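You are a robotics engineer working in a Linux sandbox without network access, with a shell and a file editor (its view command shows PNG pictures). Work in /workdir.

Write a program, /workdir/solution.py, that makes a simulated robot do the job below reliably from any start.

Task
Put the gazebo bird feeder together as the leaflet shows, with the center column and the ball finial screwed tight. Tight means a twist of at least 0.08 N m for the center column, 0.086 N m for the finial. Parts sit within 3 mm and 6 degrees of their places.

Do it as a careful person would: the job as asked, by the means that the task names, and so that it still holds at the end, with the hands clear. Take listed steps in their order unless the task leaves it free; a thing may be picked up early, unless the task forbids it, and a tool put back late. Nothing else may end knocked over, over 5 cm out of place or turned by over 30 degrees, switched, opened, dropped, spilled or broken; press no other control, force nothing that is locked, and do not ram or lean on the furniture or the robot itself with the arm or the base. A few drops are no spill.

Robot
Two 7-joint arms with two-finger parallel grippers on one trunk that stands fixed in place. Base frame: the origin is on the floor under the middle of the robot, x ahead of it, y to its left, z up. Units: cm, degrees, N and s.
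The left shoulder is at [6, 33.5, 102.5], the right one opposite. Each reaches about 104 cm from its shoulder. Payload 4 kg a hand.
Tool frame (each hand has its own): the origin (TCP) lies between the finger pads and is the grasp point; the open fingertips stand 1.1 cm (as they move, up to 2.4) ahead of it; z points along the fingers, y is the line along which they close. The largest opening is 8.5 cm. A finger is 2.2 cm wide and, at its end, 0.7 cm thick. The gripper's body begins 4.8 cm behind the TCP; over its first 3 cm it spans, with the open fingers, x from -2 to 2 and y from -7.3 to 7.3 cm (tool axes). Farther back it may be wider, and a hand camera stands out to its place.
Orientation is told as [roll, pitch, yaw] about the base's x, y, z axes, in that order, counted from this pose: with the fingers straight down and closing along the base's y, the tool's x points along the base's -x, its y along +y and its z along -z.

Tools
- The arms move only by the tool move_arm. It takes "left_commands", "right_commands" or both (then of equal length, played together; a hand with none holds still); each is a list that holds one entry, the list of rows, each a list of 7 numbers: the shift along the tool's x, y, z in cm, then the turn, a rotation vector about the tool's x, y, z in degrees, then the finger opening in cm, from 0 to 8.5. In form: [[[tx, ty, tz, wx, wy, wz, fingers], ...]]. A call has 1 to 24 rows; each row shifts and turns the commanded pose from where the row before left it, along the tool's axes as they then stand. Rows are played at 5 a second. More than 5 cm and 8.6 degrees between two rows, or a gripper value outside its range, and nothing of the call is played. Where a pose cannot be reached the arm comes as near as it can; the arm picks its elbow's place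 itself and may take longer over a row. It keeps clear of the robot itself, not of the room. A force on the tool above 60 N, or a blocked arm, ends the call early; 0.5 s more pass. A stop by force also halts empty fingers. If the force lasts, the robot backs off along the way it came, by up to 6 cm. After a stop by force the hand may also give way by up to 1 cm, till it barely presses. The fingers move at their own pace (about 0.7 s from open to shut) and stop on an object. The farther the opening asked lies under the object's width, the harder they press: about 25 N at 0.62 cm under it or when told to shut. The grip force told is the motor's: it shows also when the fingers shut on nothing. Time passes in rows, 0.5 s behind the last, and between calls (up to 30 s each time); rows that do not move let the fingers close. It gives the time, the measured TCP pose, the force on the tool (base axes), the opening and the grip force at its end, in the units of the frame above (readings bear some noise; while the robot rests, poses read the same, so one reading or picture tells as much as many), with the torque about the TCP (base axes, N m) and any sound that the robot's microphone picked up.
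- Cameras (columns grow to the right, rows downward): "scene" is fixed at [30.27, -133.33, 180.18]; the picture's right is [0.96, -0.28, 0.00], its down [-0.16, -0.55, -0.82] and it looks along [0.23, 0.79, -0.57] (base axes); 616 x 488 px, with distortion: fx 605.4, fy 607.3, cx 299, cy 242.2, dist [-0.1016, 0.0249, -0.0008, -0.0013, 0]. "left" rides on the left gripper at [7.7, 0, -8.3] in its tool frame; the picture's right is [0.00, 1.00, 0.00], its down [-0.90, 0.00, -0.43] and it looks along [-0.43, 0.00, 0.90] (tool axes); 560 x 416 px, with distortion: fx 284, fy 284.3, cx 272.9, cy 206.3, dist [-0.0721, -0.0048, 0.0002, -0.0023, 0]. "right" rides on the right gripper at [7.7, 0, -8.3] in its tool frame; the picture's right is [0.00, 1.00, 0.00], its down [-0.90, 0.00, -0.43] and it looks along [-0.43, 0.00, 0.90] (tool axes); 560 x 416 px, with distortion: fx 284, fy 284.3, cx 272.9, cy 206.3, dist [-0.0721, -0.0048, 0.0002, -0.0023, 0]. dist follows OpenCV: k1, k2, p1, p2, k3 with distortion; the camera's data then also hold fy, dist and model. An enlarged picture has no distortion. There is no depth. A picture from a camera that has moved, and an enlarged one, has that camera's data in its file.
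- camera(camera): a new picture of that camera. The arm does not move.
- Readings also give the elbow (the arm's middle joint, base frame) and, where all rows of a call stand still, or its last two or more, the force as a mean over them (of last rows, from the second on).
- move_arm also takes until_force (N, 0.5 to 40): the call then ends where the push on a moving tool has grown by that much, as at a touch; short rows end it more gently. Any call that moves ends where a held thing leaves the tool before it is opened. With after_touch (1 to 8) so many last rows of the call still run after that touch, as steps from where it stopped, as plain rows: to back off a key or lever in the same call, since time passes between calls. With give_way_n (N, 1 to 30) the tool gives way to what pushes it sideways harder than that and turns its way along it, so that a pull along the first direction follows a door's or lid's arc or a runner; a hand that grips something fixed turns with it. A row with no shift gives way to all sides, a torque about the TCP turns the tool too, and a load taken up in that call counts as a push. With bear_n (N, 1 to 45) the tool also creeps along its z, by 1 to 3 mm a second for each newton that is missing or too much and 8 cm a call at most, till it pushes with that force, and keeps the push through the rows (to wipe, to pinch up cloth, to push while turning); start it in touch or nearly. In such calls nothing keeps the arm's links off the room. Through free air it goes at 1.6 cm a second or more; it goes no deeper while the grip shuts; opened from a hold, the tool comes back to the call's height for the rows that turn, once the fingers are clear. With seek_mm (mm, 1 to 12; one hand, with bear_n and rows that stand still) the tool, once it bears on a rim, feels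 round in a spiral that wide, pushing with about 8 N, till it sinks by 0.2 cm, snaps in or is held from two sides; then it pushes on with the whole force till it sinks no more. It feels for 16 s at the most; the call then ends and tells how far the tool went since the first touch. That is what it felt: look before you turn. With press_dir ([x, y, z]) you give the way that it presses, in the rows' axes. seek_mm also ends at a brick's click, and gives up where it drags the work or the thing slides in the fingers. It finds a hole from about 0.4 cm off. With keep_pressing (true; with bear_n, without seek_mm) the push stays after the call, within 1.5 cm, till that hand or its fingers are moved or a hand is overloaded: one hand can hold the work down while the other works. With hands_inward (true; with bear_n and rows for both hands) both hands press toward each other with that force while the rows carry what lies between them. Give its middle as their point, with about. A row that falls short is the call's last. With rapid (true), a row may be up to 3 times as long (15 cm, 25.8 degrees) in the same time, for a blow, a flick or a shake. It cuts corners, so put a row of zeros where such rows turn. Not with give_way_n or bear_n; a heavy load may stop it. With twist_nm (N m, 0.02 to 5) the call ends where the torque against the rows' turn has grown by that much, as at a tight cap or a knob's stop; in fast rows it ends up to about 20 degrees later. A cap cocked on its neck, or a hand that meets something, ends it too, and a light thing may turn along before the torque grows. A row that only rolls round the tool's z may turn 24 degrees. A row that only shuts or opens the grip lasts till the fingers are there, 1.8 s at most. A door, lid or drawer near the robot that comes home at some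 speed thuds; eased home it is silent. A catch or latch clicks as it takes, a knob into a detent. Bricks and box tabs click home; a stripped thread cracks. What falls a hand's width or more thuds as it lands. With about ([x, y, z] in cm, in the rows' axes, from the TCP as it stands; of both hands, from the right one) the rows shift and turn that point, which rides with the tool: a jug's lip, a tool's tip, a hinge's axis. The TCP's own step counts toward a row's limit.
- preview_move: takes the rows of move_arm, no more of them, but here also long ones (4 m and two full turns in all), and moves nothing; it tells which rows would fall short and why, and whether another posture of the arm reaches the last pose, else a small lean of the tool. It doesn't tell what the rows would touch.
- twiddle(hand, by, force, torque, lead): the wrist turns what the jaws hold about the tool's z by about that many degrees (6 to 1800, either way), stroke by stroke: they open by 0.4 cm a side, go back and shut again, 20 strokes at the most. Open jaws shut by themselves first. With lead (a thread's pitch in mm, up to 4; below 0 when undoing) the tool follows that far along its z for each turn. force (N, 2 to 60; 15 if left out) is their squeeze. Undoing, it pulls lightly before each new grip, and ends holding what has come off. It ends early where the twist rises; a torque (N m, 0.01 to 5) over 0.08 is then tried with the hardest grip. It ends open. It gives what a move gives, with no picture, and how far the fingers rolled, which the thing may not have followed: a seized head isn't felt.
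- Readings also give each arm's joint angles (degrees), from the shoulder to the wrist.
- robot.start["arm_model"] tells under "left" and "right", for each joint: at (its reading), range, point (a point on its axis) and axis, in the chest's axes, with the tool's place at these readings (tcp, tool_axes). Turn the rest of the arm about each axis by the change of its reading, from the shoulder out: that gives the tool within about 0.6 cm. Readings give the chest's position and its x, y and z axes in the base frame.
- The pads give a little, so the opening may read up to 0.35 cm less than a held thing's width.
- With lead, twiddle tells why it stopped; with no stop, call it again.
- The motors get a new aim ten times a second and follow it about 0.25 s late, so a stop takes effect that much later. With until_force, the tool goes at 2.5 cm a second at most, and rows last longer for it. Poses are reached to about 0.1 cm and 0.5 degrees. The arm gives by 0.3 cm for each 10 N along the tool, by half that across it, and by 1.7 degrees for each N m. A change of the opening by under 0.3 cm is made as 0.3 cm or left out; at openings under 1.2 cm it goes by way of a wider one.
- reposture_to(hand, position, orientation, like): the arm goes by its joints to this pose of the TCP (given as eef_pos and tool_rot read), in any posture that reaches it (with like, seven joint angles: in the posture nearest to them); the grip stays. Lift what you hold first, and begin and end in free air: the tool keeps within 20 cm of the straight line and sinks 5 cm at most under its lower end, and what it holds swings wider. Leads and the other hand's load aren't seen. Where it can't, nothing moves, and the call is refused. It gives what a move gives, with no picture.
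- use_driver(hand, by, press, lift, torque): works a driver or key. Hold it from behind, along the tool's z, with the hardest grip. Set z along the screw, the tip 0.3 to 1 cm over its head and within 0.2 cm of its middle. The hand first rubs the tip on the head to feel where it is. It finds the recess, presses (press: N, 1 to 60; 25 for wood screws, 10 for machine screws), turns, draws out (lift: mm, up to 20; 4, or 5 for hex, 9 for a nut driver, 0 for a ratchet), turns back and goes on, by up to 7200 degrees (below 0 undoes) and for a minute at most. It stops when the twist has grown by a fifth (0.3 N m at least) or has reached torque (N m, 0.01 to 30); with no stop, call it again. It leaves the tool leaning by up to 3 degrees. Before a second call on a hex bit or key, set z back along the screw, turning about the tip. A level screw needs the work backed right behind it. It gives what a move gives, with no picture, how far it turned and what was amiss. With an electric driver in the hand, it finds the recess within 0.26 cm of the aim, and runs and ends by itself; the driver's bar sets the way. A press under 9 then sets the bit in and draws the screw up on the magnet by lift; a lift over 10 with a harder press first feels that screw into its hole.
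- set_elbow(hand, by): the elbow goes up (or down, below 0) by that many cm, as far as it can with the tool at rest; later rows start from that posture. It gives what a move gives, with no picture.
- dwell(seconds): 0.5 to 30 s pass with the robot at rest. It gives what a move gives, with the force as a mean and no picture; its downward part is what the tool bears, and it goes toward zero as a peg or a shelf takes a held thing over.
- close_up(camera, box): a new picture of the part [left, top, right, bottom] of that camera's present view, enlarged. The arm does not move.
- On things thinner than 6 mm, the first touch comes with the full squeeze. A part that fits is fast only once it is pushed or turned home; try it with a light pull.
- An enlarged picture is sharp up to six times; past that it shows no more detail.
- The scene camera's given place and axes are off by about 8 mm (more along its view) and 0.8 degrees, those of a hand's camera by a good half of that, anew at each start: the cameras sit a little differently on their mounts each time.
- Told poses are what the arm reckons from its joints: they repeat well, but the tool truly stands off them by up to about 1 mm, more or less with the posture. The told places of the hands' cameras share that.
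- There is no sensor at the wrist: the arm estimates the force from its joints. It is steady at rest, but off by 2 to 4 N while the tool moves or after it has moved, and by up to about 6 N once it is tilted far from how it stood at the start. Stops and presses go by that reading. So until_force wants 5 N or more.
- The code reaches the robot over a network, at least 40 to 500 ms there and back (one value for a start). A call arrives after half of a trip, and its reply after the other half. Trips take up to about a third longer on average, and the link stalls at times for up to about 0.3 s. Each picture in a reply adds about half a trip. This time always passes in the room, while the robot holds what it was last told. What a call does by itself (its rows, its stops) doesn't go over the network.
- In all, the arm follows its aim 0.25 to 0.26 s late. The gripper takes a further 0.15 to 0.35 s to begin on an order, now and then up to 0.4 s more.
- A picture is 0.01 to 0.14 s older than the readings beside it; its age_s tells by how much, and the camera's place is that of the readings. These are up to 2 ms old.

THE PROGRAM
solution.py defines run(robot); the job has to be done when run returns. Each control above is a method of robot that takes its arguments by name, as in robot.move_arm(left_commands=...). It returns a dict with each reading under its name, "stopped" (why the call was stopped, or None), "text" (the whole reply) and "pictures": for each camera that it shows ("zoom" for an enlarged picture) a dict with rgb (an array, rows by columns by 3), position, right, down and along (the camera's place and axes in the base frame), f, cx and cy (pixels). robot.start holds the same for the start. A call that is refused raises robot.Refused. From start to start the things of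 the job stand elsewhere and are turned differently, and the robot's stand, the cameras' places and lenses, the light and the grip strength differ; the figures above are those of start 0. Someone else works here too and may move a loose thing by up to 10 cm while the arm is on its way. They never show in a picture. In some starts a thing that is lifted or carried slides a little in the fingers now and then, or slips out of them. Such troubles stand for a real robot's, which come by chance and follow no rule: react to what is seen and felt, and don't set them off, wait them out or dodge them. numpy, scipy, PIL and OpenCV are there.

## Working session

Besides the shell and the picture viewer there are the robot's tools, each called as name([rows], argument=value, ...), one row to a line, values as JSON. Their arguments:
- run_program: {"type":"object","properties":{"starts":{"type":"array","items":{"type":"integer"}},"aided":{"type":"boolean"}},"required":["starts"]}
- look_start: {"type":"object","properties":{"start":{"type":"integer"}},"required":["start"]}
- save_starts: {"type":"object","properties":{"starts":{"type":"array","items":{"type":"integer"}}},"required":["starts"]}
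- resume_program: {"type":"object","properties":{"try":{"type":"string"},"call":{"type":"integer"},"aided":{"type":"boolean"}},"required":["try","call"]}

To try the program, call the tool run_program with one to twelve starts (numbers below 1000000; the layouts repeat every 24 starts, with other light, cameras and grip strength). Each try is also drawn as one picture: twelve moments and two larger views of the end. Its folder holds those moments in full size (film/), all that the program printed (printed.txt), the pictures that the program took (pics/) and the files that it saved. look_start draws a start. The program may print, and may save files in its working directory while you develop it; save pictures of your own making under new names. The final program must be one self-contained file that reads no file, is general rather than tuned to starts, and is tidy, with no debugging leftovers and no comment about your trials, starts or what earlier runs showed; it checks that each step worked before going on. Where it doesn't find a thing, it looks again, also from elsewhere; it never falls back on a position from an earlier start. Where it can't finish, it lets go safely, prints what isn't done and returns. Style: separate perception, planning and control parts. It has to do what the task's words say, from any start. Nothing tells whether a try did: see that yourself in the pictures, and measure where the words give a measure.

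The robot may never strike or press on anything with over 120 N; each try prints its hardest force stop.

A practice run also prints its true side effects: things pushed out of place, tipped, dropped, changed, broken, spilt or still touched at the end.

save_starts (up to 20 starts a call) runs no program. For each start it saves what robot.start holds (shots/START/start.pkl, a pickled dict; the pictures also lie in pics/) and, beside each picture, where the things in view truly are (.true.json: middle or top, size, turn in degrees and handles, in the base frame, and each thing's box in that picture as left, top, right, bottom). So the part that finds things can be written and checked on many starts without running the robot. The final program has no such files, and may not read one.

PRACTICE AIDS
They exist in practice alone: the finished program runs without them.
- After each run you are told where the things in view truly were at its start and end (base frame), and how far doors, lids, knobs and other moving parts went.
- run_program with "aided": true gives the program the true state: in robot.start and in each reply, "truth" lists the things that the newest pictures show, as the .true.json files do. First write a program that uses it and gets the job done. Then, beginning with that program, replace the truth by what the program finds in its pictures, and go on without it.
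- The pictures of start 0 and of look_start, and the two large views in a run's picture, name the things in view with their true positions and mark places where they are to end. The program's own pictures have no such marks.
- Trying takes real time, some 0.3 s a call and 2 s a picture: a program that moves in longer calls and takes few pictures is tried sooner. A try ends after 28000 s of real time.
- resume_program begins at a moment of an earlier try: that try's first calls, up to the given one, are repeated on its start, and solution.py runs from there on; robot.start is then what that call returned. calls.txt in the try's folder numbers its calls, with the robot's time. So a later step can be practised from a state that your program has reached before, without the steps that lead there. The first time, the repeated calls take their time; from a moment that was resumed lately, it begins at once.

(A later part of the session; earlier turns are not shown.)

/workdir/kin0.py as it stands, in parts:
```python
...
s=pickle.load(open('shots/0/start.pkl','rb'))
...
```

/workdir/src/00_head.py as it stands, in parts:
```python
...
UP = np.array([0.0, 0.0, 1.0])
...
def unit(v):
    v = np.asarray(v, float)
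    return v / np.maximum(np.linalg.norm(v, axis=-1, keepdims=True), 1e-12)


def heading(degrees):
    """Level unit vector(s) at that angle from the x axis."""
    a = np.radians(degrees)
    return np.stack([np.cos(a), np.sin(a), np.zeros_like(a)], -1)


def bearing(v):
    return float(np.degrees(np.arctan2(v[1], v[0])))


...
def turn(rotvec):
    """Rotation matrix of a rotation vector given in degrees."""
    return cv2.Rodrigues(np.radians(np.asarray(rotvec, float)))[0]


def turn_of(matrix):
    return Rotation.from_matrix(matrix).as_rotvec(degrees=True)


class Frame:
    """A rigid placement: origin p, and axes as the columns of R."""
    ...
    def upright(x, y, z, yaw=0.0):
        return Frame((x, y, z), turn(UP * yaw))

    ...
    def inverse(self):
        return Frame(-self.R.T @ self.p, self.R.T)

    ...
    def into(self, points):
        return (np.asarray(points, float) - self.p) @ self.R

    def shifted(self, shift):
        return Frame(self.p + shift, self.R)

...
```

```bash
cd /workdir; ls runs/005_start0 | tr '\n' ' '; tail -n 18 runs/005_start0/log.txt; grep -v ' None ' runs/005_start0/log.txt;  grep '{' runs/005_start0/log.txt
```

```text
base_l07.pkl base_l08.pkl base_l09.pkl base_l10.pkl base_r01.pkl base_r02.pkl base_r03.pkl base_r04.pkl base_r05.pkl calls.txt film film.png finial_r06.pkl finial_r07.pkl finial_r08.pkl grip_l01.pkl grip_l02.pkl grip_l03.pkl grip_l04.pkl grip_l05.pkl grip_l06.pkl log.txt pics posts_l12.pkl posts_l13.pkl posts_l16.pkl posts_l17.pkl posts_l18.pkl printed.txt rails_r09.pkl rails_r10.pkl rails_r11.pkl ring_r12.pkl ring_r13.pkl roof_l14.pkl roof_l15.pkl roof_l19.pkl solution.py tube_l11.pkl  l [69.97 13.1  96.19] [ 0.4 25.1 -0.5] err [-0.03  0.1   0.19] F [-0.9, 3.4, 0.8] T [-0.43, -0.04, -0.05] g 8.51 0.0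 q [ 27  37  11  75   2  44 -22] None 106.0 
 l [ 59.93  12.96 104.1 ] [ 0.2 25.2 -0.3] err [-0.07 -0.04  0.1 ] F [0.3, 1.5, 1.1] T [-0.26, 0.27, 0.03] g 8.51 0.1 q [ 35  21  13  87   7  49 -27] None 107.4 
 l [ 52.96  19.95 102.11] [ 0.1 25.2 -0.4] err [-0.04 -0.05  0.11] F [0.1, 2.3, 0.5] T [-0.28, 0.09, -0.12] g 8.51 0.1 q [ 32  11  13 105   8  41 -25] None 108.8 
 l [ 55.95  26.96 102.08] [ 0.1 25.  -0.5] err [-0.05 -0.04  0.08] F [-0.5, 1.7, -0.6] T [-0.32, -0.02, 0.08] g 8.51 0.0 q [ 20  12  14 104   0  40  -7] None 110.0 
 l [ 69.92  36.03 102.04] [ 0.1 24.8 -0.4] err [-0.08  0.03  0.04] F [-0.7, 1.0, 1.2] T [-0.16, 0.18, 0.02] g 8.51 0.1 q [  3  30  11  77 -11  49  10] None 111.5 
 l [69.91 35.99 92.07] [ 0.2 25.1 -0.3] err [-0.09 -0.01  0.07] F [-0.2, 2.5, 1.1] T [-0.26, 0.28, -0.03] g 8.51 0.0 q [  2  35   8  87 -13  33  13] None 112.7 
 l [ 59.88  50.01 102.04] [-89.9  50.1   0.1] err [-0.12  0.01  0.04] F [-3.3, -0.4, 0.0] T [0.12, -0.4, 0.27] g 8.51 0.1 q [-49  66 -53  34  -1 108 103] None 116.2 
 l [55.86 47.9  86.11] [-89.9  90.3   0.1] err [-0.14 -0.1   0.11] F [-5.2, 1.2, 1.1] T [0.27, -0.19, 0.69] g 8.51 0.0 q [-56  97 -58  36 -13 110 116] None 118.0 
 l [57.85 51.94 82.07] [-49.8  90.   -0. ] err [-0.15 -0.06  0.07] F [-3.8, 3.1, 2.8] T [0.32, 0.31, 0.01] g 8.51 0.1 q [-83  98 -60  78 -20  58 127] None 120.1 
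 l [ 54.82  50.05 109.94] [-49.8   0.1   0. ] err [-0.18  0.05 -0.06] F [-0.6, 0.4, -1.1] T [0.07, -0.01, -0.07] g 8.51 0.0 q [-34  32 -30  57  15  94  59] None 124.0 
 r [ 61.62 -12.62  96.41] [52.2 -0.2  0.2] err [-8.05 -8.87 10.41] F [1.2, 1.1, -0.3] T [-0.19, 0.06, 0.09] g 7.47 0.0 q [  -4   73 -104   57  -98 -111  176] None 126.2 {'right hand out of reach, approached as far as the arm can': 'row 7 (row 7: joint 7 at its end (1 is at the shoulder); short by 0.5 cm and 2.0 degrees)'}
 r [ 61.65 -12.54  95.97] [53.2  0.3 -0.1] err [-8.02 -8.79 18.57] F [-0.2, -1.4, -0.8] T [0.1, 0.07, -0.02] g 7.47 0.0 q [  -2   78 -115   58  -87 -117  175] None 127.4 {'right hand out of reach, approached as far as the arm can': 'row 1 (row 1: joint 6, 7 at its end (1 is at the shoulder); short by 2.4 cm and 7.0 degrees)'}
dwell r [ 61.65 -12.54  96.  ] [53.2  0.3 -0.1] err [0.   0.   0.03] F [-0.1, -1.5, -0.9] T [0.1, 0.08, -0.01] g 7.47 0.0 q [  -2   78 -115   58  -87 -117  175] None 128.6 
 r [ 61.65 -12.54  96.  ] [53.2  0.3 -0.1] err [0.   0.   0.03] F [-0.2, -1.6, -0.8] T [0.11, 0.07, -0.02] g 4.0 0.1 q [  -2   78 -115   58  -87 -117  175] None 129.8 
dwell r [ 61.65 -12.54  96.  ] [53.2  0.3 -0.1] err [0.   0.   0.03] F [-0.2, -1.6, -1.1] T [0.12, 0.07, -0.02] g 4.0 0.0 q [  -2   78 -115   58  -87 -117  175] None 131.0 
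 r [ 61.56 -12.4   95.8 ] [53.7  0.3 -0.1] err [-3.45 -4.76 10.19] F [0.0, -1.4, -0.2] T [-0.02, 0.14, 0.07] g 4.0 0.0 q [  -2   78 -115   59  -87 -117  175] None 131.8 {'right hand out of reach, approached as far as the arm can': 'row 1 (row 1: joint 6, 7 at its end (1 is at the shoulder); short by 0.3 cm and 1.0 degrees)'}
 r [ 61.48 -12.39  95.7 ] [54.2  0.3 -0.1] err [-2.43 -4.93 10.41] F [-0.8, 0.2, 0.5] T [-0.23, 0.01, -0.05] g 4.0 0.0 q [  -2   78 -115   59  -87 -117  175] None 132.6 {'right hand out of reach, approached as far as the arm can': 'row 1 (row 1: joint 6, 7 at its end (1 is at the shoulder); short by 0.4 cm and 1.0 degrees)'}
 r [ 61.48 -12.35  95.59] [54.2  0.3 -0.1] err [-1.28 -5.01 10.6 ] F [-0.2, -0.6, 0.1] T [0.01, 0.06, 0.1] g 4.0 0.2 q [  -2   78 -115   59  -87 -117  175] None 133.4 {'right hand out of reach, approached as far as the arm can': 'row 1 (row 1: joint 6, 7 at its end (1 is at the shoulder); short by 0.4 cm and 1.0 degrees)'}
 r [ 56.78 -21.98  89.94] [61.3 25.  -0.1] err [-1.22  3.02 -0.06] F [-0.2, -1.3, 1.2] T [-0.09, 0.33, 0.14] g 8.47 0.0 q [ -31   97 -128  101  -87 -103  175] None 70.8 {'right hand out of reach, approached as far as the arm can': 'row 9 (row 9: joint 7 at its end (1 is at the shoulder); short by 0.7 cm and 8.0 degrees)'}
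 r [ 61.62 -12.62  96.41] [52.2 -0.2  0.2] err [-8.05 -8.87 10.41] F [1.2, 1.1, -0.3] T [-0.19, 0.06, 0.09] g 7.47 0.0 q [  -4   73 -104   57  -98 -111  176] None 126.2 {'right hand out of reach, approached as far as the arm can': 'row 7 (row 7: joint 7 at its end (1 is at the shoulder); short by 0.5 cm and 2.0 degrees)'}
 r [ 61.65 -12.54  95.97] [53.2  0.3 -0.1] err [-8.02 -8.79 18.57] F [-0.2, -1.4, -0.8] T [0.1, 0.07, -0.02] g 7.47 0.0 q [  -2   78 -115   58  -87 -117  175] None 127.4 {'right hand out of reach, approached as far as the arm can': 'row 1 (row 1: joint 6, 7 at its end (1 is at the shoulder); short by 2.4 cm and 7.0 degrees)'}
 r [ 61.56 -12.4   95.8 ] [53.7  0.3 -0.1] err [-3.45 -4.76 10.19] F [0.0, -1.4, -0.2] T [-0.02, 0.14, 0.07] g 4.0 0.0 q [  -2   78 -115   59  -87 -117  175] None 131.8 {'right hand out of reach, approached as far as the arm can': 'row 1 (row 1: joint 6, 7 at its end (1 is at the shoulder); short by 0.3 cm and 1.0 degrees)'}
 r [ 61.48 -12.39  95.7 ] [54.2  0.3 -0.1] err [-2.43 -4.93 10.41] F [-0.8, 0.2, 0.5] T [-0.23, 0.01, -0.05] g 4.0 0.0 q [  -2   78 -115   59  -87 -117  175] None 132.6 {'right hand out of reach, approached as far as the arm can': 'row 1 (row 1: joint 6, 7 at its end (1 is at the shoulder); short by 0.4 cm and 1.0 degrees)'}
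 r [ 61.48 -12.35  95.59] [54.2  0.3 -0.1] err [-1.28 -5.01 10.6 ] F [-0.2, -0.6, 0.1] T [0.01, 0.06, 0.1] g 4.0 0.2 q [  -2   78 -115   59  -87 -117  175] None 133.4 {'right hand out of reach, approached as far as the arm can': 'row 1 (row 1: joint 6, 7 at its end (1 is at the shoulder); short by 0.4 cm and 1.0 degrees)'}
```

```bash
cd /workdir; grep '^ r' runs/005_start0/log.txt | sed -n '8,22p' | sed 's/err.* q/q/' | cut -c1-110; cat > pk.py <<'EOF'
import sys,pickle
from PIL import Image
out=sys.argv[1]; cols=int(sys.argv[2]); scale=float(sys.argv[3])
ims=[Image.fromarray(pickle.load(open(f,'rb'))['rgb']) for f in sys.argv[4:]]
ims=[m.resize((int(m.width*scale),int(m.height*scale)),Image.LANCZOS) for m in ims]
W=max(m.width for m in ims);H=max(m.height for m in ims)
o=Image.new('RGB',(W*cols,H*((len(ims)+cols-1)//cols)))
for i,m in enumerate(ims): o.paste(m,((i%cols)*W,(i//cols)*H))
o.save(out); print(W,H)
EOF
P=runs/005_start0; python3 pk.py m1.png 3 1 $P/grip_l0{1,4,5,6}.pkl $P/posts_l1{6,7}.pkl $P/roof_l19.pkl $P/finial_r0{6,7}.pkl
```

```text
 r [ 54.98  -9.96 105.01] [89.9  0.1 -0.3] q [ 10  36 -32  60  18  88  53] None 25.9 
 r [68.03 -4.06 94.9 ] [25.1 25.3  0.1] q [ 18  40 -12  74  12  42  -8] None 33.7 
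 r [65.99 -9.96 92.07] [119.9  10.2   0. ] q [  5  59 -38  43  22  86  91] None 37.8 
 r [61.95  3.07 91.96] [-60.1  10.1   0.2] q [ 40  58  10  37   2  86 -95] None 43.3 
 r [61.93 -1.95 90.37] [130.2 -10.8   0. ] q [ 24  54 -26  53  32  78  83] None 48.9 
 r [61.94 -3.04 90.03] [170.  -15.1   0.2] q [ 16  48 -35  70  43  63 112] None 50.6 
 r [61.97 -7.03 86.  ] [24.9 50.2  0. ] q [  6  43 -26 119 -22 -32  32] None 55.5 
 r [51.95 -1.98 83.96] [24.8 25.3  0. ] q [ 58  37  31 110 -49  17  34] None 57.6 
 r [53.97 -3.04 83.99] [100.2  25.   -0.2] q [ 17  44  -3  87 -30  49 101] None 60.4 
 r [47.93 -8.92 85.87] [60.  69.9 -0.2] q [-50 104 -82 137 -30 -36 131] None 64.1 
 r [ 54.93 -17.02  89.93] [ 0.  25.1  0. ] q [-22  69 -96 110 -87 -88  90] None 67.8 
 r [ 56.78 -21.98  89.94] [61.3 25.  -0.1] q [ -31   97 -128  101  -87 -103  175] None 70.8 {'right hand out o
 r [ 52.02 -10.    89.99] [-60.   10.    0.1] q [  -3   67  -89   84 -106  -99   40] None 74.8 
 r [ 73.04 -26.97  87.95] [ 0.1 24.9  0.1] q [-27  74 -88  80 -86 -76 125] None 77.1 
 r [ 65.97 -26.99  84.94] [ 0.4 54.8  0.2] q [-35  77 -75 124 -36 -76  76] None 78.8 
560 414
```

View /workdir/m1.png

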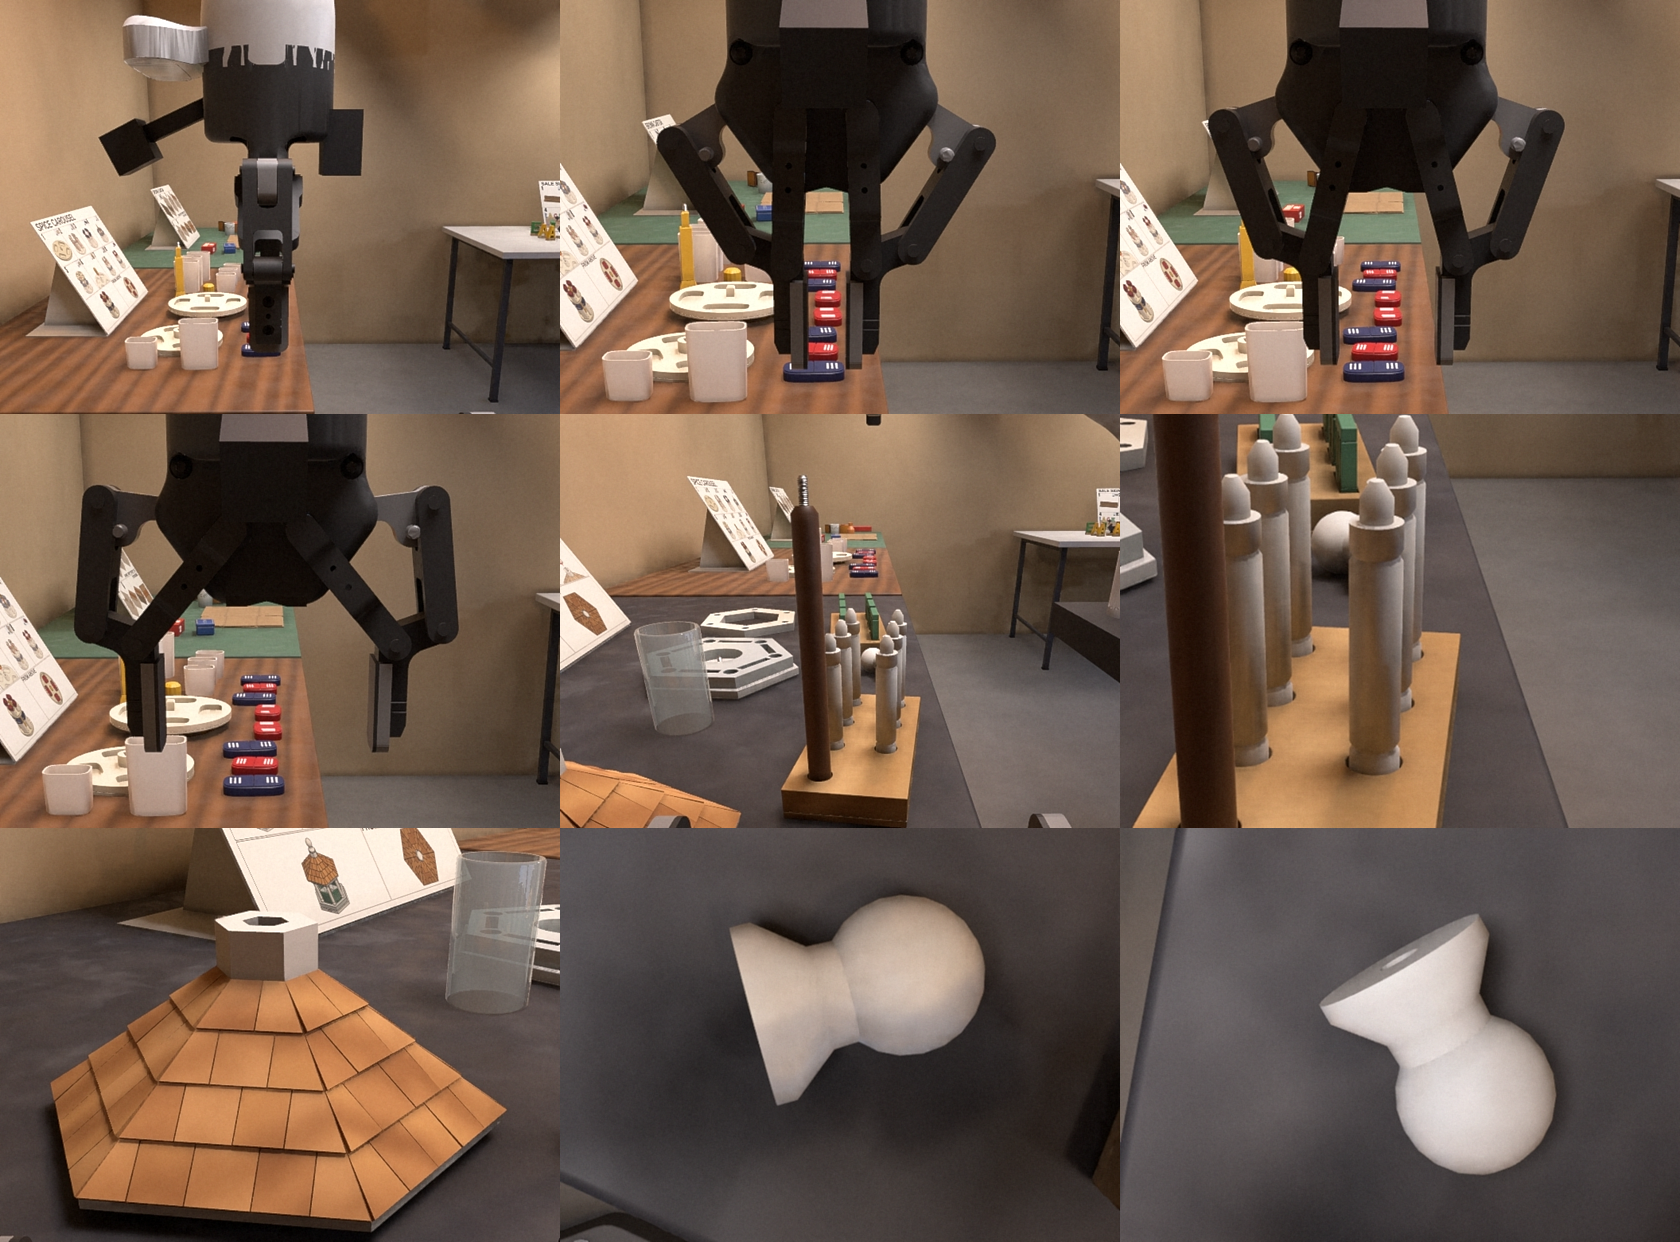

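```bash
cd /workdir
mkdir -p dev; cat > dev/meas.py <<'EOF'
import sys,pickle,glob
exec(open('/workdir/src/00_head.py').read())
from scipy.optimize import least_squares
from PIL import Image
np.set_printoptions(precision=3,suppress=True,linewidth=200)
class V:
    def __init__(s,fn):
        if fn.endswith('.png'):
            import json; p=json.load(open(fn[:-4]+'.json')); p['rgb']=np.array(Image.open(fn).convert('RGB')); p['side']=None
        else: p=pickle.load(open(fn,'rb'))
        s.pic=p; s.rgb=p['rgb']; s.side=p['side']
        R=np.array([p['right'],p['down'],p['along']]).T; u,_,vt=np.linalg.svd(R); s.told=Frame(p['position'],u@vt); s.cam=s.told
        s.f=p['f']; s.c=np.array([p['cx'],p['cy']]); s.sm=cv2.GaussianBlur(s.rgb.astype(np.float32),(0,0),0.8)
    def proj(s,P,cam=None):
        c=(cam or s.cam).into(P); return c[...,:2]/c[...,2:]*s.f+s.c
    def ray(s,uv):
        uv=np.array(uv,float); return unit(np.concatenate([(uv-s.c)/s.f,np.ones(uv.shape[:-1]+(1,))],-1))@s.cam.R.T
    def onz(s,uv,z):
        d=s.ray(uv); return s.cam.p+d*((z-s.cam.p[2])/d[...,2:])
    def match(s,P,T,L,cam=None):
        uv=s.proj(P,cam); t=unit(s.proj(P+.01*T,cam)-uv); n=np.stack([-t[:,1],t[:,0]],1)
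        k=np.arange(-L-1,L+1.1,.5)
        prof=0
        for a in (-1.5,0,1.5):
            g=(uv[:,None]+n[:,None]*k[None,:,None]+a*t[:,None]).astype(np.float32)
            prof=prof+cv2.remap(s.sm,g[...,0],g[...,1],cv2.INTER_CUBIC,borderMode=cv2.BORDER_REPLICATE)/3
        d=np.linalg.norm(prof[:,2:]-prof[:,:-2],axis=-1); k=k[1:-1]
        pk=(d[:,1:-1]>=d[:,:-2])&(d[:,1:-1]>=d[:,2:]); sc=pk*np.minimum(d[:,1:-1],25)*np.exp(-(k[1:-1]/L)**2)
        j=sc.argmax(1)+1; i=np.arange(len(j)); a,b,c=d[i,j-1],d[i,j],d[i,j+1]
        off=k[j]+.25*(a-c)/np.minimum(a-2*b+c,-1e-6)
        ok=(sc.max(1)>4)&(uv>3).all(1)&(uv[:,0]<s.rgb.shape[1]-4)&(uv[:,1]<s.rgb.shape[0]-4)
        return uv+n*off[:,None],n,ok
def circ(c,r,n=32):
    a=np.arange(n)*360/n; return np.array(c)+r*heading(a),heading(a+90)
def seg(a,b,n=12):
    a,b=np.array(a,float),np.array(b,float); t=(np.arange(n)+1)/(n+1); return a+(b-a)*t[:,None],np.tile(unit(b-a),(n,1))
def poly(pts,n=12): return cat([seg(pts[i],pts[(i+1)%len(pts)],n) for i in range(len(pts))])
def cat(l): return np.concatenate([x[0] for x in l]),np.concatenate([x[1] for x in l])
def hexa(r,z): return r*heading(np.arange(6)*60.)+UP*z
def corr(x): return Frame(x[:3],turn(x[3:6]))
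def fit(views,model,x0,Ls=(14,8,4,3,2,2),prior=None):
    """model(x,i,view)->(P,T,cam)"""
    x=np.array(x0,float)
    for L in Ls:
        M=[]
        for i,v in enumerate(views):
            P,T,cam=model(x,i,v); M.append(v.match(P,T,L,cam))
        def res(x):
            o=[]
            for i,v in enumerate(views):
                P,T,cam=model(x,i,v); m,n,ok=M[i]; r=((v.proj(P,cam)-m)*n).sum(1)[ok]; s=L/5
                o.append(np.sign(r)*s*np.sqrt(np.log1p((r/s)**2)))
            if prior: o.append(prior(x))
            return np.concatenate(o)
        r=least_squares(res,x,max_nfev=15); x=r.x
    print('median res',np.median(np.abs(r.fun)),len(r.fun))
    return x
def draw(views,model,x,out='/workdir/m1.png',cols=3,scale=1):
    ims=[]
    for i,v in enumerate(views):
        P,T,cam=model(x,i,v); im=cv2.resize(v.rgb,None,fx=scale,fy=scale,interpolation=cv2.INTER_CUBIC)
        for u in (v.proj(P,cam)+.5)*scale-.5: cv2.circle(im,(int(u[0]*16),int(u[1]*16)),12,(255,0,0),-1,cv2.LINE_AA,4)
        ims.append(Image.fromarray(im))
    W=max(m.width for m in ims);H=max(m.height for m in ims)
    o=Image.new('RGB',(W*cols,H*((len(ims)+cols-1)//cols)))
    for i,m in enumerate(ims): o.paste(m,((i%cols)*W,(i//cols)*H))
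    o.save(out)
EOF
cat > dev/m_base.py <<'EOF'
from meas import *
views=[V(f) for f in sorted(glob.glob('/workdir/runs/005_start0/base_*.pkl'))]
def edges(d):
    Rt,Rh,rh,sl,sw,sa,rw=d
    l=[poly(hexa(Rt,2.6),20),circ((0,0,2.6),rw,60)]
    for k in range(6):
        l.append(circ(Rh*heading(60.*k)+UP*2.6,rh,20)); n=heading(60.*k+30); t=heading(60.*k+120); c=sa*n+UP*2.6
        l+= [seg(c+s*n*sw/2-t*sl/2,c+s*n*sw/2+t*sl/2,8) for s in(-1,1)]+[seg(c+s*t*sl/2-n*sw/2,c+s*t*sl/2+n*sw/2,2) for s in(-1,1)]
    return cat(l)
d0=[9.6,7.4,.88,4.8,1.1,6.4,2.95]
B=Frame.upright(74.7,-1.3,74,176)
xs=[]
for v in views:
    P,T=edges(d0); P,T=B.out(P),T@B.R.T
    best=None
    for dx in np.arange(-1.2,1.21,.15):
        for dy in np.arange(-1.2,1.21,.15):
            cam=v.told*corr(np.array([dx,dy,0,0,0,0])); sc=v.match(P[::2],T[::2],2,cam)[2].mean()
            if best is None or sc>best[0]: best=(sc,dx,dy)
    xs.append(fit([v],lambda x,i,v:(P,T,v.told*corr(x)),[best[1],best[2],0,0,0,0],(6,4,3)))
def model(x,i,v):
    P,T=edges(x[:7]); return B.out(P),T@B.R.T,v.told*corr(x[7+6*i:13+6*i])
x=fit(views,model,np.r_[d0,np.concatenate(xs)],(4,3,2,2),prior=lambda x:[(x[1]-7.4)*1e4])
print(x[:7]); print(x[7:].reshape(-1,6))
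draw(views[:2]+views[4:5],lambda x,i,v:model(x,views.index(v),v),x)
cams=[v.told*corr(x[7+6*i:13+6*i]) for i,v in enumerate(views)]
def res(y):
    Bt=Frame.upright(y[0],y[1],76.6,y[2]); o=[]
    for v,c in zip(views,cams):
        rel=B.shifted(UP*2.6).inverse()*c; rel.p=rel.p*y[3]
        e=(Bt*rel); t=v.told*corr(y[4:10] if v.side=='left' else y[10:16])
        o.append(np.r_[(e.p-t.p),turn_of(e.R@t.R.T)])
    return np.concatenate(o)
r=least_squares(res,np.r_[74.7,-1.3,176,1,np.zeros(12)]); print(r.x[:4],r.x[4:10],r.x[10:],sep='\n'); print(r.fun.reshape(-1,6))
pickle.dump({'left':r.x[4:10],'right':r.x[10:]},open('/workdir/dev/cal0.pkl','wb'))
EOF
cd dev; time python3 m_base.py
```

```text
median res 0.5294878921032109 352
median res 0.6480153039072841 287
median res 0.6503825734325386 252
median res 0.5846007293534198 253
median res 0.3084121159616408 417
median res 0.5527932630507918 295
median res 0.2668282748418943 420
median res 0.4728487594719244 232
median res 0.5499710514109684 319
median res 0.1254997143422366 3032
[9.664 7.4   0.871 4.841 1.046 6.409 2.966]
[[ 0.43  -0.054 -1.372 -0.097  0.116  0.441]
 [ 0.615  0.062 -1.342 -0.026  0.474  0.547]
 [-1.398 -0.863  1.258 -0.627  4.735  1.697]
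 [ 0.965  0.676 -0.444  0.93  -0.477  0.226]
 [ 0.041 -0.124 -1.11  -0.265  0.13   0.22 ]
 [-0.205 -0.259 -1.05  -0.332  0.019  0.207]
 [ 0.459 -0.012 -0.904 -0.486 -0.039  0.194]
 [ 0.524  0.422 -0.166 -0.999 -0.453 -0.02 ]
 [-0.008 -1.003 -0.687 -1.407  0.161  0.305]]
[ 74.232  -1.353 176.956   0.922]
[ 0.013 -0.38   1.687  0.058  1.498 -0.154]
[ 0.169 -0.367  1.236 -0.699  0.116 -0.697]
[[-0.644 -0.474  0.672  1.312 -0.432  0.341]
 [-0.266 -0.575  0.83  -0.328 -0.739  0.011]
 [-0.645  0.622 -1.723 -2.347 -2.83   0.031]
 [ 0.482  0.324  0.408 -1.399  0.621 -0.614]
 [-0.45   0.015 -0.011  0.169 -0.401  0.039]
 [-0.047  0.246  0.209  0.392  0.056  0.059]
 [ 0.187 -0.438  0.146 -0.228 -0.028  0.056]
 [ 0.989 -0.009  0.029 -0.035 -0.305  0.074]
 [ 0.394  0.289  0.323  0.031  0.794  0.02 ]]
real	0m35.140s
user	0m41.001s
sys	0m0.211s
```

View /workdir/m1.png

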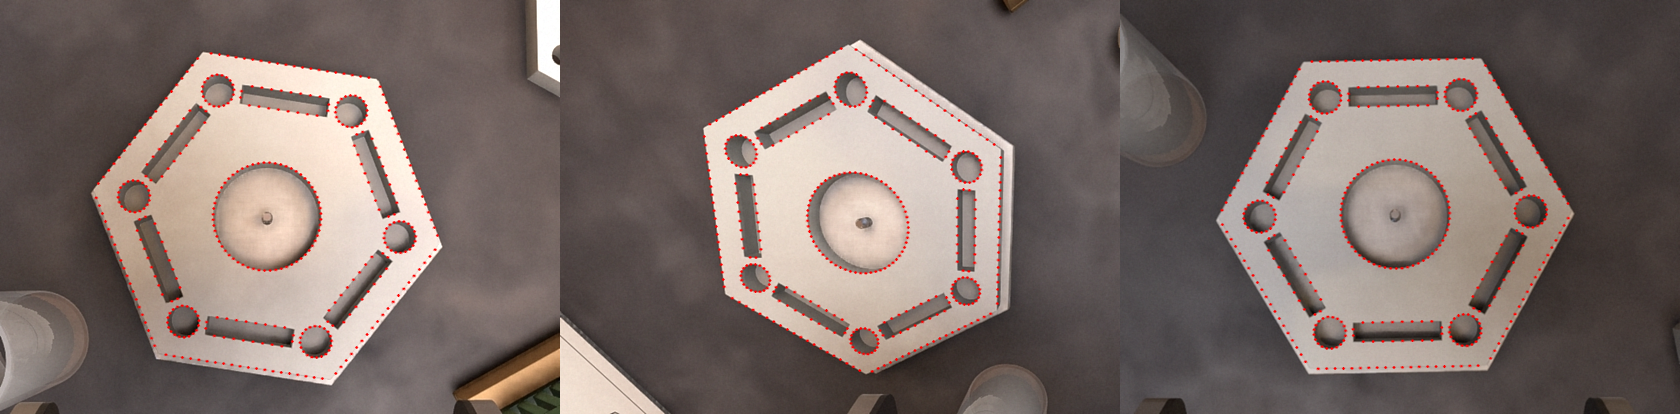

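```bash
cd /workdir/dev; cat > m_base2.py <<'EOF'
exec(open('m_base.py').read().split('d0=')[0])
d0=np.array([9.664,7.4,0.871,4.841,1.046,6.409,2.966])*7.2/7.4
N=len(views)
def model(x,i,v):
    B=Frame.upright(x[7],x[8],74,x[9]); P,T=edges(x[:7])
    return B.out(P),T@B.R.T,(v.told*corr(x[10:16] if v.side=='left' else x[16:22])).shifted(x[22+3*i:25+3*i])
B=Frame.upright(74.7,-1.3,74,176)
x0=np.r_[d0,74.7,-1.3,176,np.zeros(12+3*N)]
x=fit(views,model,x0,(12,8,5),prior=lambda x:np.r_[(x[:7]-d0)*1e3,x[22:]*300])
x=fit(views,model,x,(3,2,2),prior=lambda x:np.r_[x[22:]*10])
print(x[:7],x[7:10],x[10:16],x[16:22],x[22:].reshape(-1,3),sep='\n')
pickle.dump({'left':x[10:16],'right':x[16:22]},open('/workdir/dev/cal0.pkl','wb'))
EOF
export OMP_NUM_THREADS=1; time python3 m_base2.py
```

```text
median res 0.2604427179303399 3806
median res 0.09989382588023593 3782
[9.394 7.196 0.845 4.708 1.015 6.232 2.883]
[ 74.711  -1.359 176.021]
[ 0.285 -0.173 -0.511 -0.059  0.386  0.457]
[ 0.143 -0.32  -0.293 -0.393  0.04   0.198]
[[-0.006 -0.044  0.015]
 [ 0.016 -0.002  0.041]
 [ 0.012  0.051 -0.067]
 [ 0.05  -0.003  0.039]
 [-0.032 -0.028 -0.005]
 [-0.044 -0.008  0.017]
 [-0.049 -0.01  -0.035]
 [ 0.033  0.005 -0.003]
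 [ 0.019  0.04   0.065]]
real	0m24.028s
user	0m23.846s
sys	0m0.063s
```

```bash
cd /workdir/dev; cat >> meas.py <<'EOF'
def load(name,side=None,run='005_start0'):
    v=V(f'/workdir/runs/{run}/{name}'); v.side=side or v.side
    v.cam=v.told*corr(pickle.load(open('/workdir/dev/cal0.pkl','rb'))[v.side]); return v
def onaxis(v,uv,xy):
    """height where the ray passes the vertical line, and lateral distance"""
    d=v.ray(uv); o=np.array(xy)-v.cam.p[:2]; t=(d[...,:2]@o)/(d[...,:2]**2).sum(-1); P=v.cam.p+d*t[...,None]
    return np.stack([P[...,2],np.linalg.norm(P[...,:2]-xy,axis=-1)],-1)
def sil(prof,eye,n=8):
    l=[]
    D=np.hypot(eye[0],eye[1]); a=bearing(eye)
    for (r0,z0),(r1,z1) in prof:
        k=(r1-r0)/(z1-z0); c=(r0+k*(eye[2]-z0))/D
        b=np.degrees(np.arccos(np.clip(c,-1,1)))
        for s in(-1,1): h=heading(a+s*b); l.append(seg(r0*h+UP*z0,r1*h+UP*z1,n))
    return cat(l)
def ball(c,r,eye,n=48):
    d=eye-c; D=np.linalg.norm(d); w=d/D; u=unit(np.cross(w,[0,0,1.])); v=np.cross(w,u); a=np.radians(np.arange(n)*360/n)[:,None]
    return c+w*r*r/D+r*np.sqrt(1-r*r/D/D)*(u*np.cos(a)+v*np.sin(a)), -u*np.sin(a)+v*np.cos(a)
EOF
cat > m_parts.py <<'EOF'
from meas import *
out=[]
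# ring
views=[load('ring_r12.pkl'),load('ring_r13.pkl'),load('pics/035_zoom.png','right','003_start0')]
def ring(x,i,v):
    B=Frame.upright(x[0],x[1],74,x[2]); P,T=cat([poly(hexa(x[3],x[7])),poly(hexa(x[4],x[7]))]+[circ(x[5]*heading(60.*k)+UP*x[7],x[6],16) for k in range(6)])
    return B.out(P),T@B.R.T,v.cam
x=fit(views,ring,[76.8,-27.2,37,8.8,5.5,7.2,.6,1.4],(8,4,3,2)); print('ring',x); out.append((views[0],ring,x))
# finial
views=[load(f'finial_r0{i}.pkl') for i in (6,7,8)]+[load('pics/023_zoom.png','right','003_start0'),load('pics/027_zoom.png','right','003_start0')]
b=views[0].onz([905-560,975-828],75.5); f=views[0].onz([752-560,1018-828],75.7); print(b,f)
def fin(x,i,v):
    B=Frame(x[:3],turn(UP*x[3])@turn((0,90+x[4],0))); e=B.into(v.cam.p)
    rf,hf,rn,z1,z2,zb,rb=x[5:12]
    Pb,Tb=ball(UP*zb,rb,e)
    P,T=cat([circ((0,0,0),rf,40),sil([((rf,hf),(rn,z1))],e),sil([((rf,0),(rf,hf)),((rn,z1),(rn,z2))],e,3),(Pb[24:],Tb[24:])])
    return B.out(P),T@B.R.T,v.cam
x0=np.r_[f,bearing(b-f),4,1.7,.3,.95,1.3,1.75,2.9,1.5]
x=fit(views,fin,x0,(14,10,6,4,3,2),prior=lambda x:(x-x0)[[9]]*100); print('finial',x); out+= [(views[0],fin,x),(views[4],fin,x)]
# roof
views=[load('roof_l14.pkl'),load('roof_l15.pkl'),load('roof_l19.pkl'),load('pics/052_zoom.png','left','003_start0'),load('pics/048_zoom.png','left','003_start0')]
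def roof(x,i,v):
    B=Frame.upright(x[0],x[1],74,x[2]); P,T=cat([poly(hexa(x[3],x[5])),poly(hexa(x[4],x[5]),5),poly(hexa(x[6],x[7]),20),poly(hexa(x[3],x[8]),4)])
    return B.out(P),T@B.R.T,v.cam
x=fit(views,roof,[73.4,36.1,-88,1.9,.9,9.4,10.7,.6,7.6],(12,8,4,3,2)); print('roof',x); out+=[(views[0],roof,x),(views[2],roof,x)]
v=load('posts_l17.pkl'); print('post',onaxis(v,np.array([[1378,479],[1392,496],[1392,520],[1403,523],[1403,555],[1397,562],[1402,570],[1399,742],[1394,750],[1399,757]])-[1120,414],(54.4,23.5)).T)
v=load('posts_l16.pkl')
for z in (76,76.2): print('rack',z,Frame.upright(55.9,18.8,74,-98).into(v.onz(np.array([[782,786],[909,792],[919,697],[820,776]])-[560,414],z)))
print('rack foot',Frame.upright(55.9,18.8,74,-98).into(v.onz(np.array([[783,819],[906,826]])-[560,414],74)))
print('col',onaxis(v,np.array([[802,476],[804,505],[792,514],[816,514]])-[560,414],(59.2,27.3)).T)
vs=[o[0] for o in out]+[load(n) for n in('posts_l12.pkl','posts_l18.pkl','rails_r09.pkl','tube_l11.pkl')]
draw(vs,lambda x,i,v:out[i][1](out[i][2],i,v) if i<len(out) else (np.zeros((0,3)),None,v.cam),None)
EOF
export OMP_NUM_THREADS=1; time python3 m_parts.py
```

```text
median res 0.3217492964248778 674
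ring [ 76.861 -27.29   36.393   8.832   5.624   7.228   0.592   1.307]
[55.408 -1.834 75.5  ] [53.356  0.595 75.7  ]
median res 0.33566463853903716 377
finial [ 53.427   0.583  75.878 -50.346   5.684   1.806   0.42    1.051   1.369   1.75    3.123   1.594]
median res 0.39226854911930636 782
roof [ 73.397  36.048 -87.997   2.207   1.014   9.377  10.893   1.128   7.404]
post [[85.387 84.898 84.194 84.11  83.15  82.934 82.691 77.043 76.756 76.513]
 [ 0.045  0.357  0.366  0.683  0.699  0.528  0.678  0.676  0.524  0.684]]
rack 76 [[-10.427   4.526   2.   ]
 [-10.077  -4.278   2.   ]
 [  7.198  -4.154   2.   ]
 [ -8.807   2.21    2.   ]]
rack 76.2 [[-10.726   4.413   2.2  ]
 [-10.381  -4.292   2.2  ]
 [  6.702  -4.17    2.2  ]
 [ -9.124   2.124   2.2  ]]
rack foot [[-11.485   4.3     0.   ]
 [-11.196  -4.201   0.   ]]
col [[95.174 93.733 93.279 93.268]
 [ 0.074  0.062  0.76   0.579]]
real	0m5.293s
user	0m5.158s
sys	0m0.104s
```

View /workdir/m1.png

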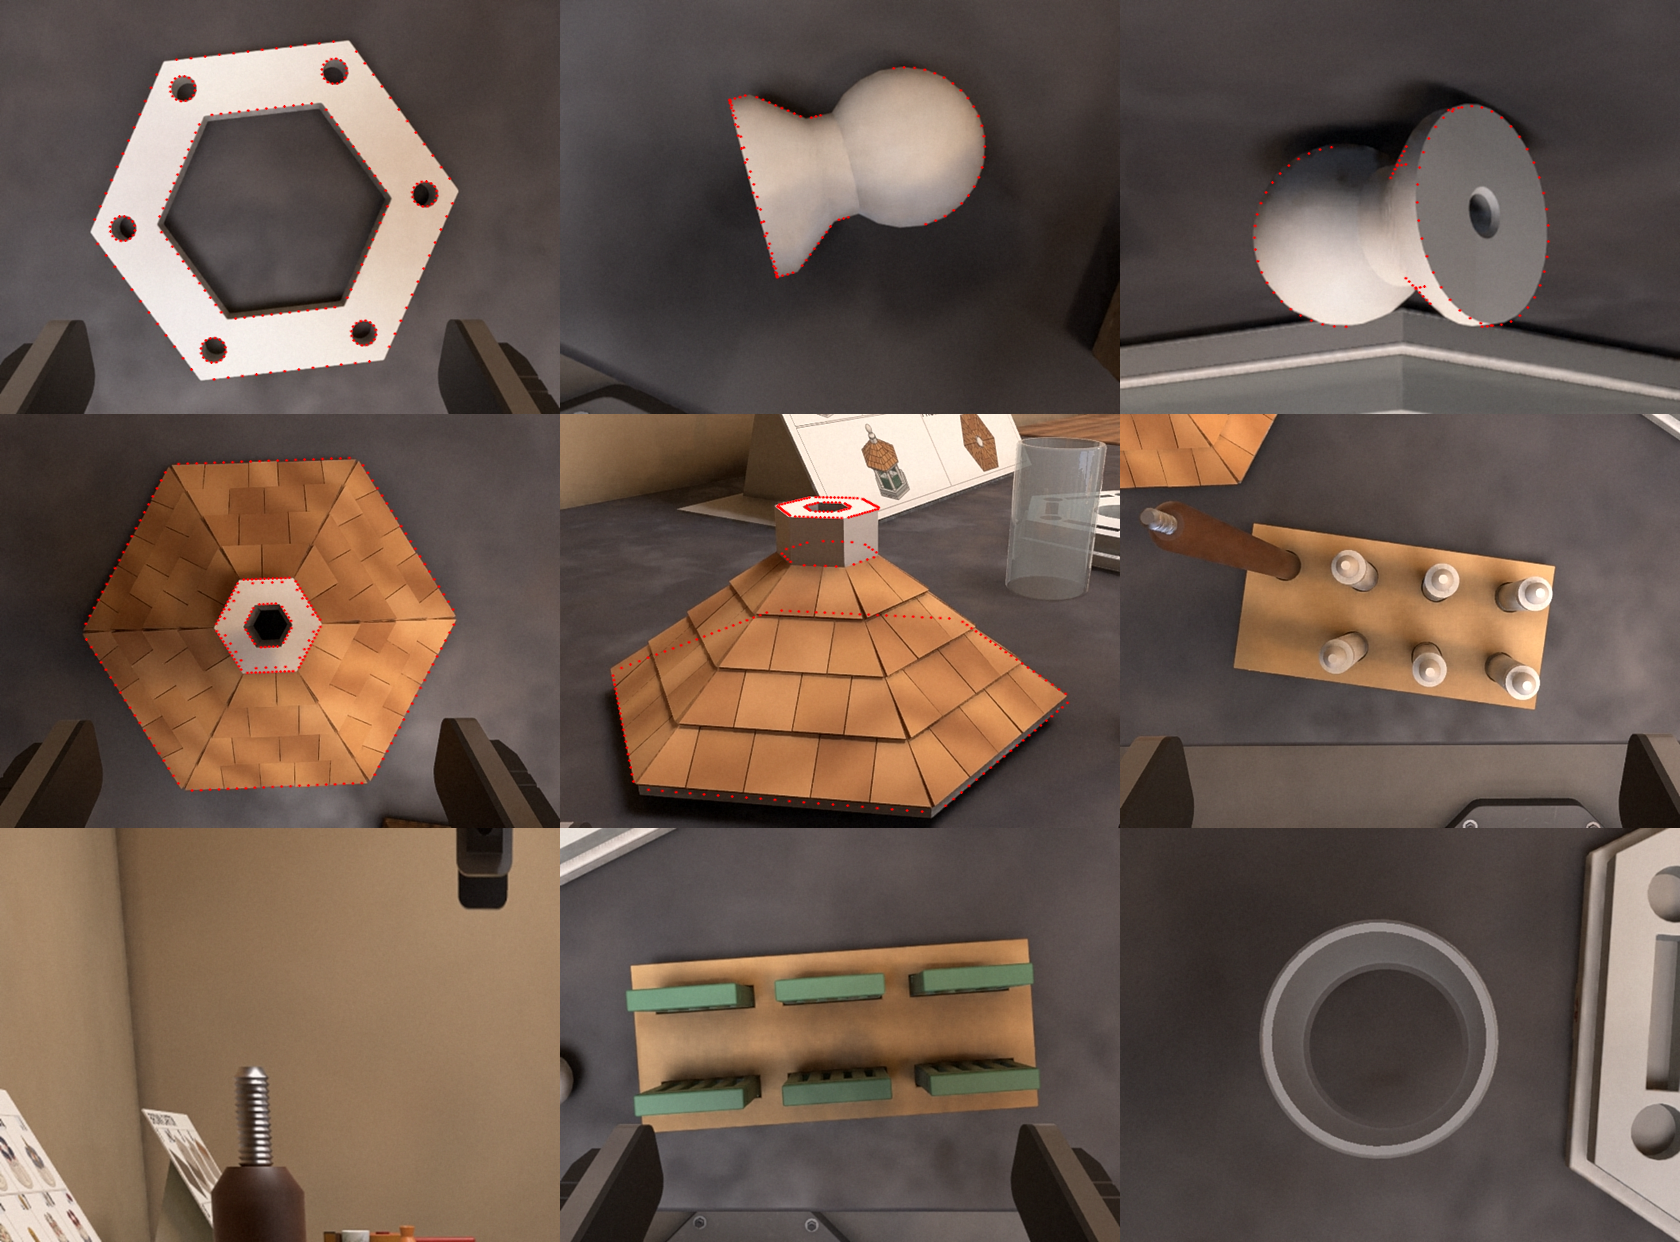

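```bash
cd /workdir/dev; cat > m_parts2.py <<'EOF'
from meas import *
out=[]
def rect(x0,x1,y0,y1,z,n=16): return poly(np.array([[x0,y0,z],[x1,y0,z],[x1,y1,z],[x0,y1,z]]),n)
views=[load(f'rails_r{i:02d}.pkl') for i in (9,10,11)]+[load('pics/030_zoom.png','right','003_start0')]
def rails(x,i,v):
    B=Frame.upright(x[0],x[1],74,x[2]); l=[rect(-x[3],x[3],-x[4],x[4],x[5],30)]
    for a in(-1,0,1):
        for b in(-1,1): l.append(rect(a*x[6]-x[8],a*x[6]+x[8],b*x[7]-x[9],b*x[7]+x[9],6.0,4))
    P,T=cat(l); return B.out(P),T@B.R.T,v.cam
print(Frame.upright(57.7,-16.75,74,-86).into(views[0].onz(np.array([[632,966],[1028,939],[1039,1106]])-[560,828],76.2)))
x=fit(views[:3],rails,[57.7,-16.75,-86,9.7,4,2.2,6.2,2.2,2.3,.45],(10,6,4,3,2)); print('rails',x); out+=[(views[2],rails,x),(views[3],rails,x)]
views=[load(f'posts_l{i:02d}.pkl') for i in (12,13,16,17,18)]+[load(f'pics/04{i}_zoom.png','left','003_start0') for i in (0,2,3)]
print(Frame.upright(55.9,18.8,74,-98).into(views[0].onz(np.array([[1254,524],[1555,566],[1535,709],[1235,668]])-[1120,414],76.2)))
def rack(x,i,v):
    B=Frame.upright(x[0],x[1],74,x[2]); l=[rect(x[3],x[4],-x[5],x[5],x[6],30)]
    for a in(-1,0,1):
        for b in(-1,1): l+=[circ((a*x[7],b*x[8],x[9]),x[10],16),circ((a*x[7],b*x[8],11.4),x[11],8)]
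    P,T=cat(l); return B.out(P),T@B.R.T,v.cam
x=fit([views[i] for i in (0,1,2,5,6)],rack,[55.9,18.8,-98,-11,6.6,4.2,2.2,4.4,2.1,10,.8,.2],(10,6,4,3,2)); print('rack',x); out+=[(views[5],rack,x)]
RK=Frame.upright(x[0],x[1],74,x[2])
def col(x,i,v):
    B=Frame((x[0],x[1],74.6)); e=B.into(v.cam.p); r,zs,rt,zb,rs,zt=x[2:8]
    P,T=cat([sil([((r,3),(r,zs))],e,30),sil([((r,zs),(rt,zb)),((rs,zb),(rs,zt-.1))],e,6),circ((0,0,zt),rs-.1,8),circ((0,0,zb),rt,8)])
    return B.out(P),T@B.R.T,v.cam
x=fit([views[i] for i in (0,1,2,4,6,7)],col,[*RK.out([-8.8,2.1,0])[:2],.7,18.8,.45,19.2,.26,20.7],(14,10,6,4,3,2)); print('col',x,RK.into([x[0],x[1],74])); out+=[(views[4],col,x),(views[7],col,x)]
C=x[:2]
print('col pts',onaxis(views[4],np.array([[252,1067],[235,1078],[269,1078],[256,1166],[226,1167],[288,1167],[211,1186],[303,1186]])-[0,828],C).T)
for v in (views[4],views[7]):
    z=np.arange(93.5,95.6,.005); uv=v.proj(np.array([*C,0])+z[:,None]*UP+.25*unit((v.cam.p-[*C,0])*[1,1,0])).astype(np.float32)
    g=cv2.remap(v.sm,uv[None,:,0],uv[None,:,1],cv2.INTER_LINEAR)[0].mean(1); from scipy.signal import find_peaks; print(z[find_peaks(g,prominence=10)[0]])
v=views[3]; c=RK.out([-4.4,-2.1,0])[:2]
print('post',onaxis(v,np.array([[1378,479],[1392,496],[1361,496],[1392,520],[1403,523],[1350,523],[1403,555],[1397,562],[1402,570],[1349,570],[1399,742],[1394,750],[1399,757]])-[1120,414],c).T)
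views=[load('tube_l11.pkl')]
def tube(x,i,v):
    P,T=cat([circ((x[0],x[1],83.6),x[2],60),circ((x[0],x[1],83.6),x[3],60)]); return P,T,v.cam
x=fit(views,tube,[74.1,13.5,2.8,2.5],(4,3,2)); print('tube',x)
v=load('pics/015_zoom.png','right','003_start0')
print('stud',onaxis(v,np.array([[853,205],[833,215],[873,215],[853,251],[853,237]])-[560,0],(74.71,-1.36)).T)
def well(x,i,v):
    P,T=cat([circ((x[0],x[1],76.6),2.885,60),circ((x[0],x[1],x[2]),2.885,60)]); return P,T,v.cam
x=fit([v],well,[74.71,-1.36,75.2],(10,4,3,2)); print('well',x); out+=[(v,well,x)]
draw([o[0] for o in out],lambda x,i,v:out[i][1](out[i][2],i,v),None)
EOF
export OMP_NUM_THREADS=1; time python3 m_parts2.py
```

```text
[[-9.618  4.138  2.2  ]
 [ 9.86   4.061  2.2  ]
 [ 9.854 -4.177  2.2  ]]
median res 0.22767933536012655 594
rails [ 57.722 -16.858 -86.226   9.687   4.09    2.409   6.194   2.208   2.272   0.425]
[[-11.146   4.335   2.2  ]
 [  6.875   4.278   2.2  ]
 [  6.842  -4.323   2.2  ]
 [-11.135  -4.258   2.2  ]]
median res 0.4003838999301844 1127
rack [ 55.911  18.78  -98.332 -11.226   6.866   4.305   2.277   4.396   2.105  10.133   0.801   0.205]
median res 0.23705897913362542 387
col [59.291 27.336  0.792 18.807  0.496 19.207  0.257 20.695] [-8.956  2.104  0.   ]
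col pts [[95.319 95.155 95.156 93.813 93.8   93.795 93.505 93.495]
 [ 0.042  0.252  0.315  0.009  0.502  0.554  0.78   0.795]]
[93.785 93.89  93.985 94.09  94.185 94.29  94.39  94.49  94.59  94.685 94.79  94.895 95.09  95.19 ]
[93.74  93.88  93.97  94.08  94.18  94.28  94.38  94.475 94.585 94.68  94.78  94.885 94.975 95.08  95.2  ]
post [[85.372 84.882 84.879 84.177 84.092 84.087 83.131 82.914 82.671 82.665 77.013 76.726 76.482]
 [ 0.028  0.431  0.453  0.44   0.758  0.769  0.774  0.602  0.752  0.801  0.751  0.598  0.759]]
median res 0.07947907354010345 120
tube [74.185 13.363  2.776  2.49 ]
stud [[76.406 76.641 76.697 77.541 77.205]
 [ 0.446  0.146  0.737  0.427  0.432]]
median res 0.19123159660601288 81
well [74.712 -1.312 75.267]
real	0m4.314s
user	0m4.158s
sys	0m0.092s
```

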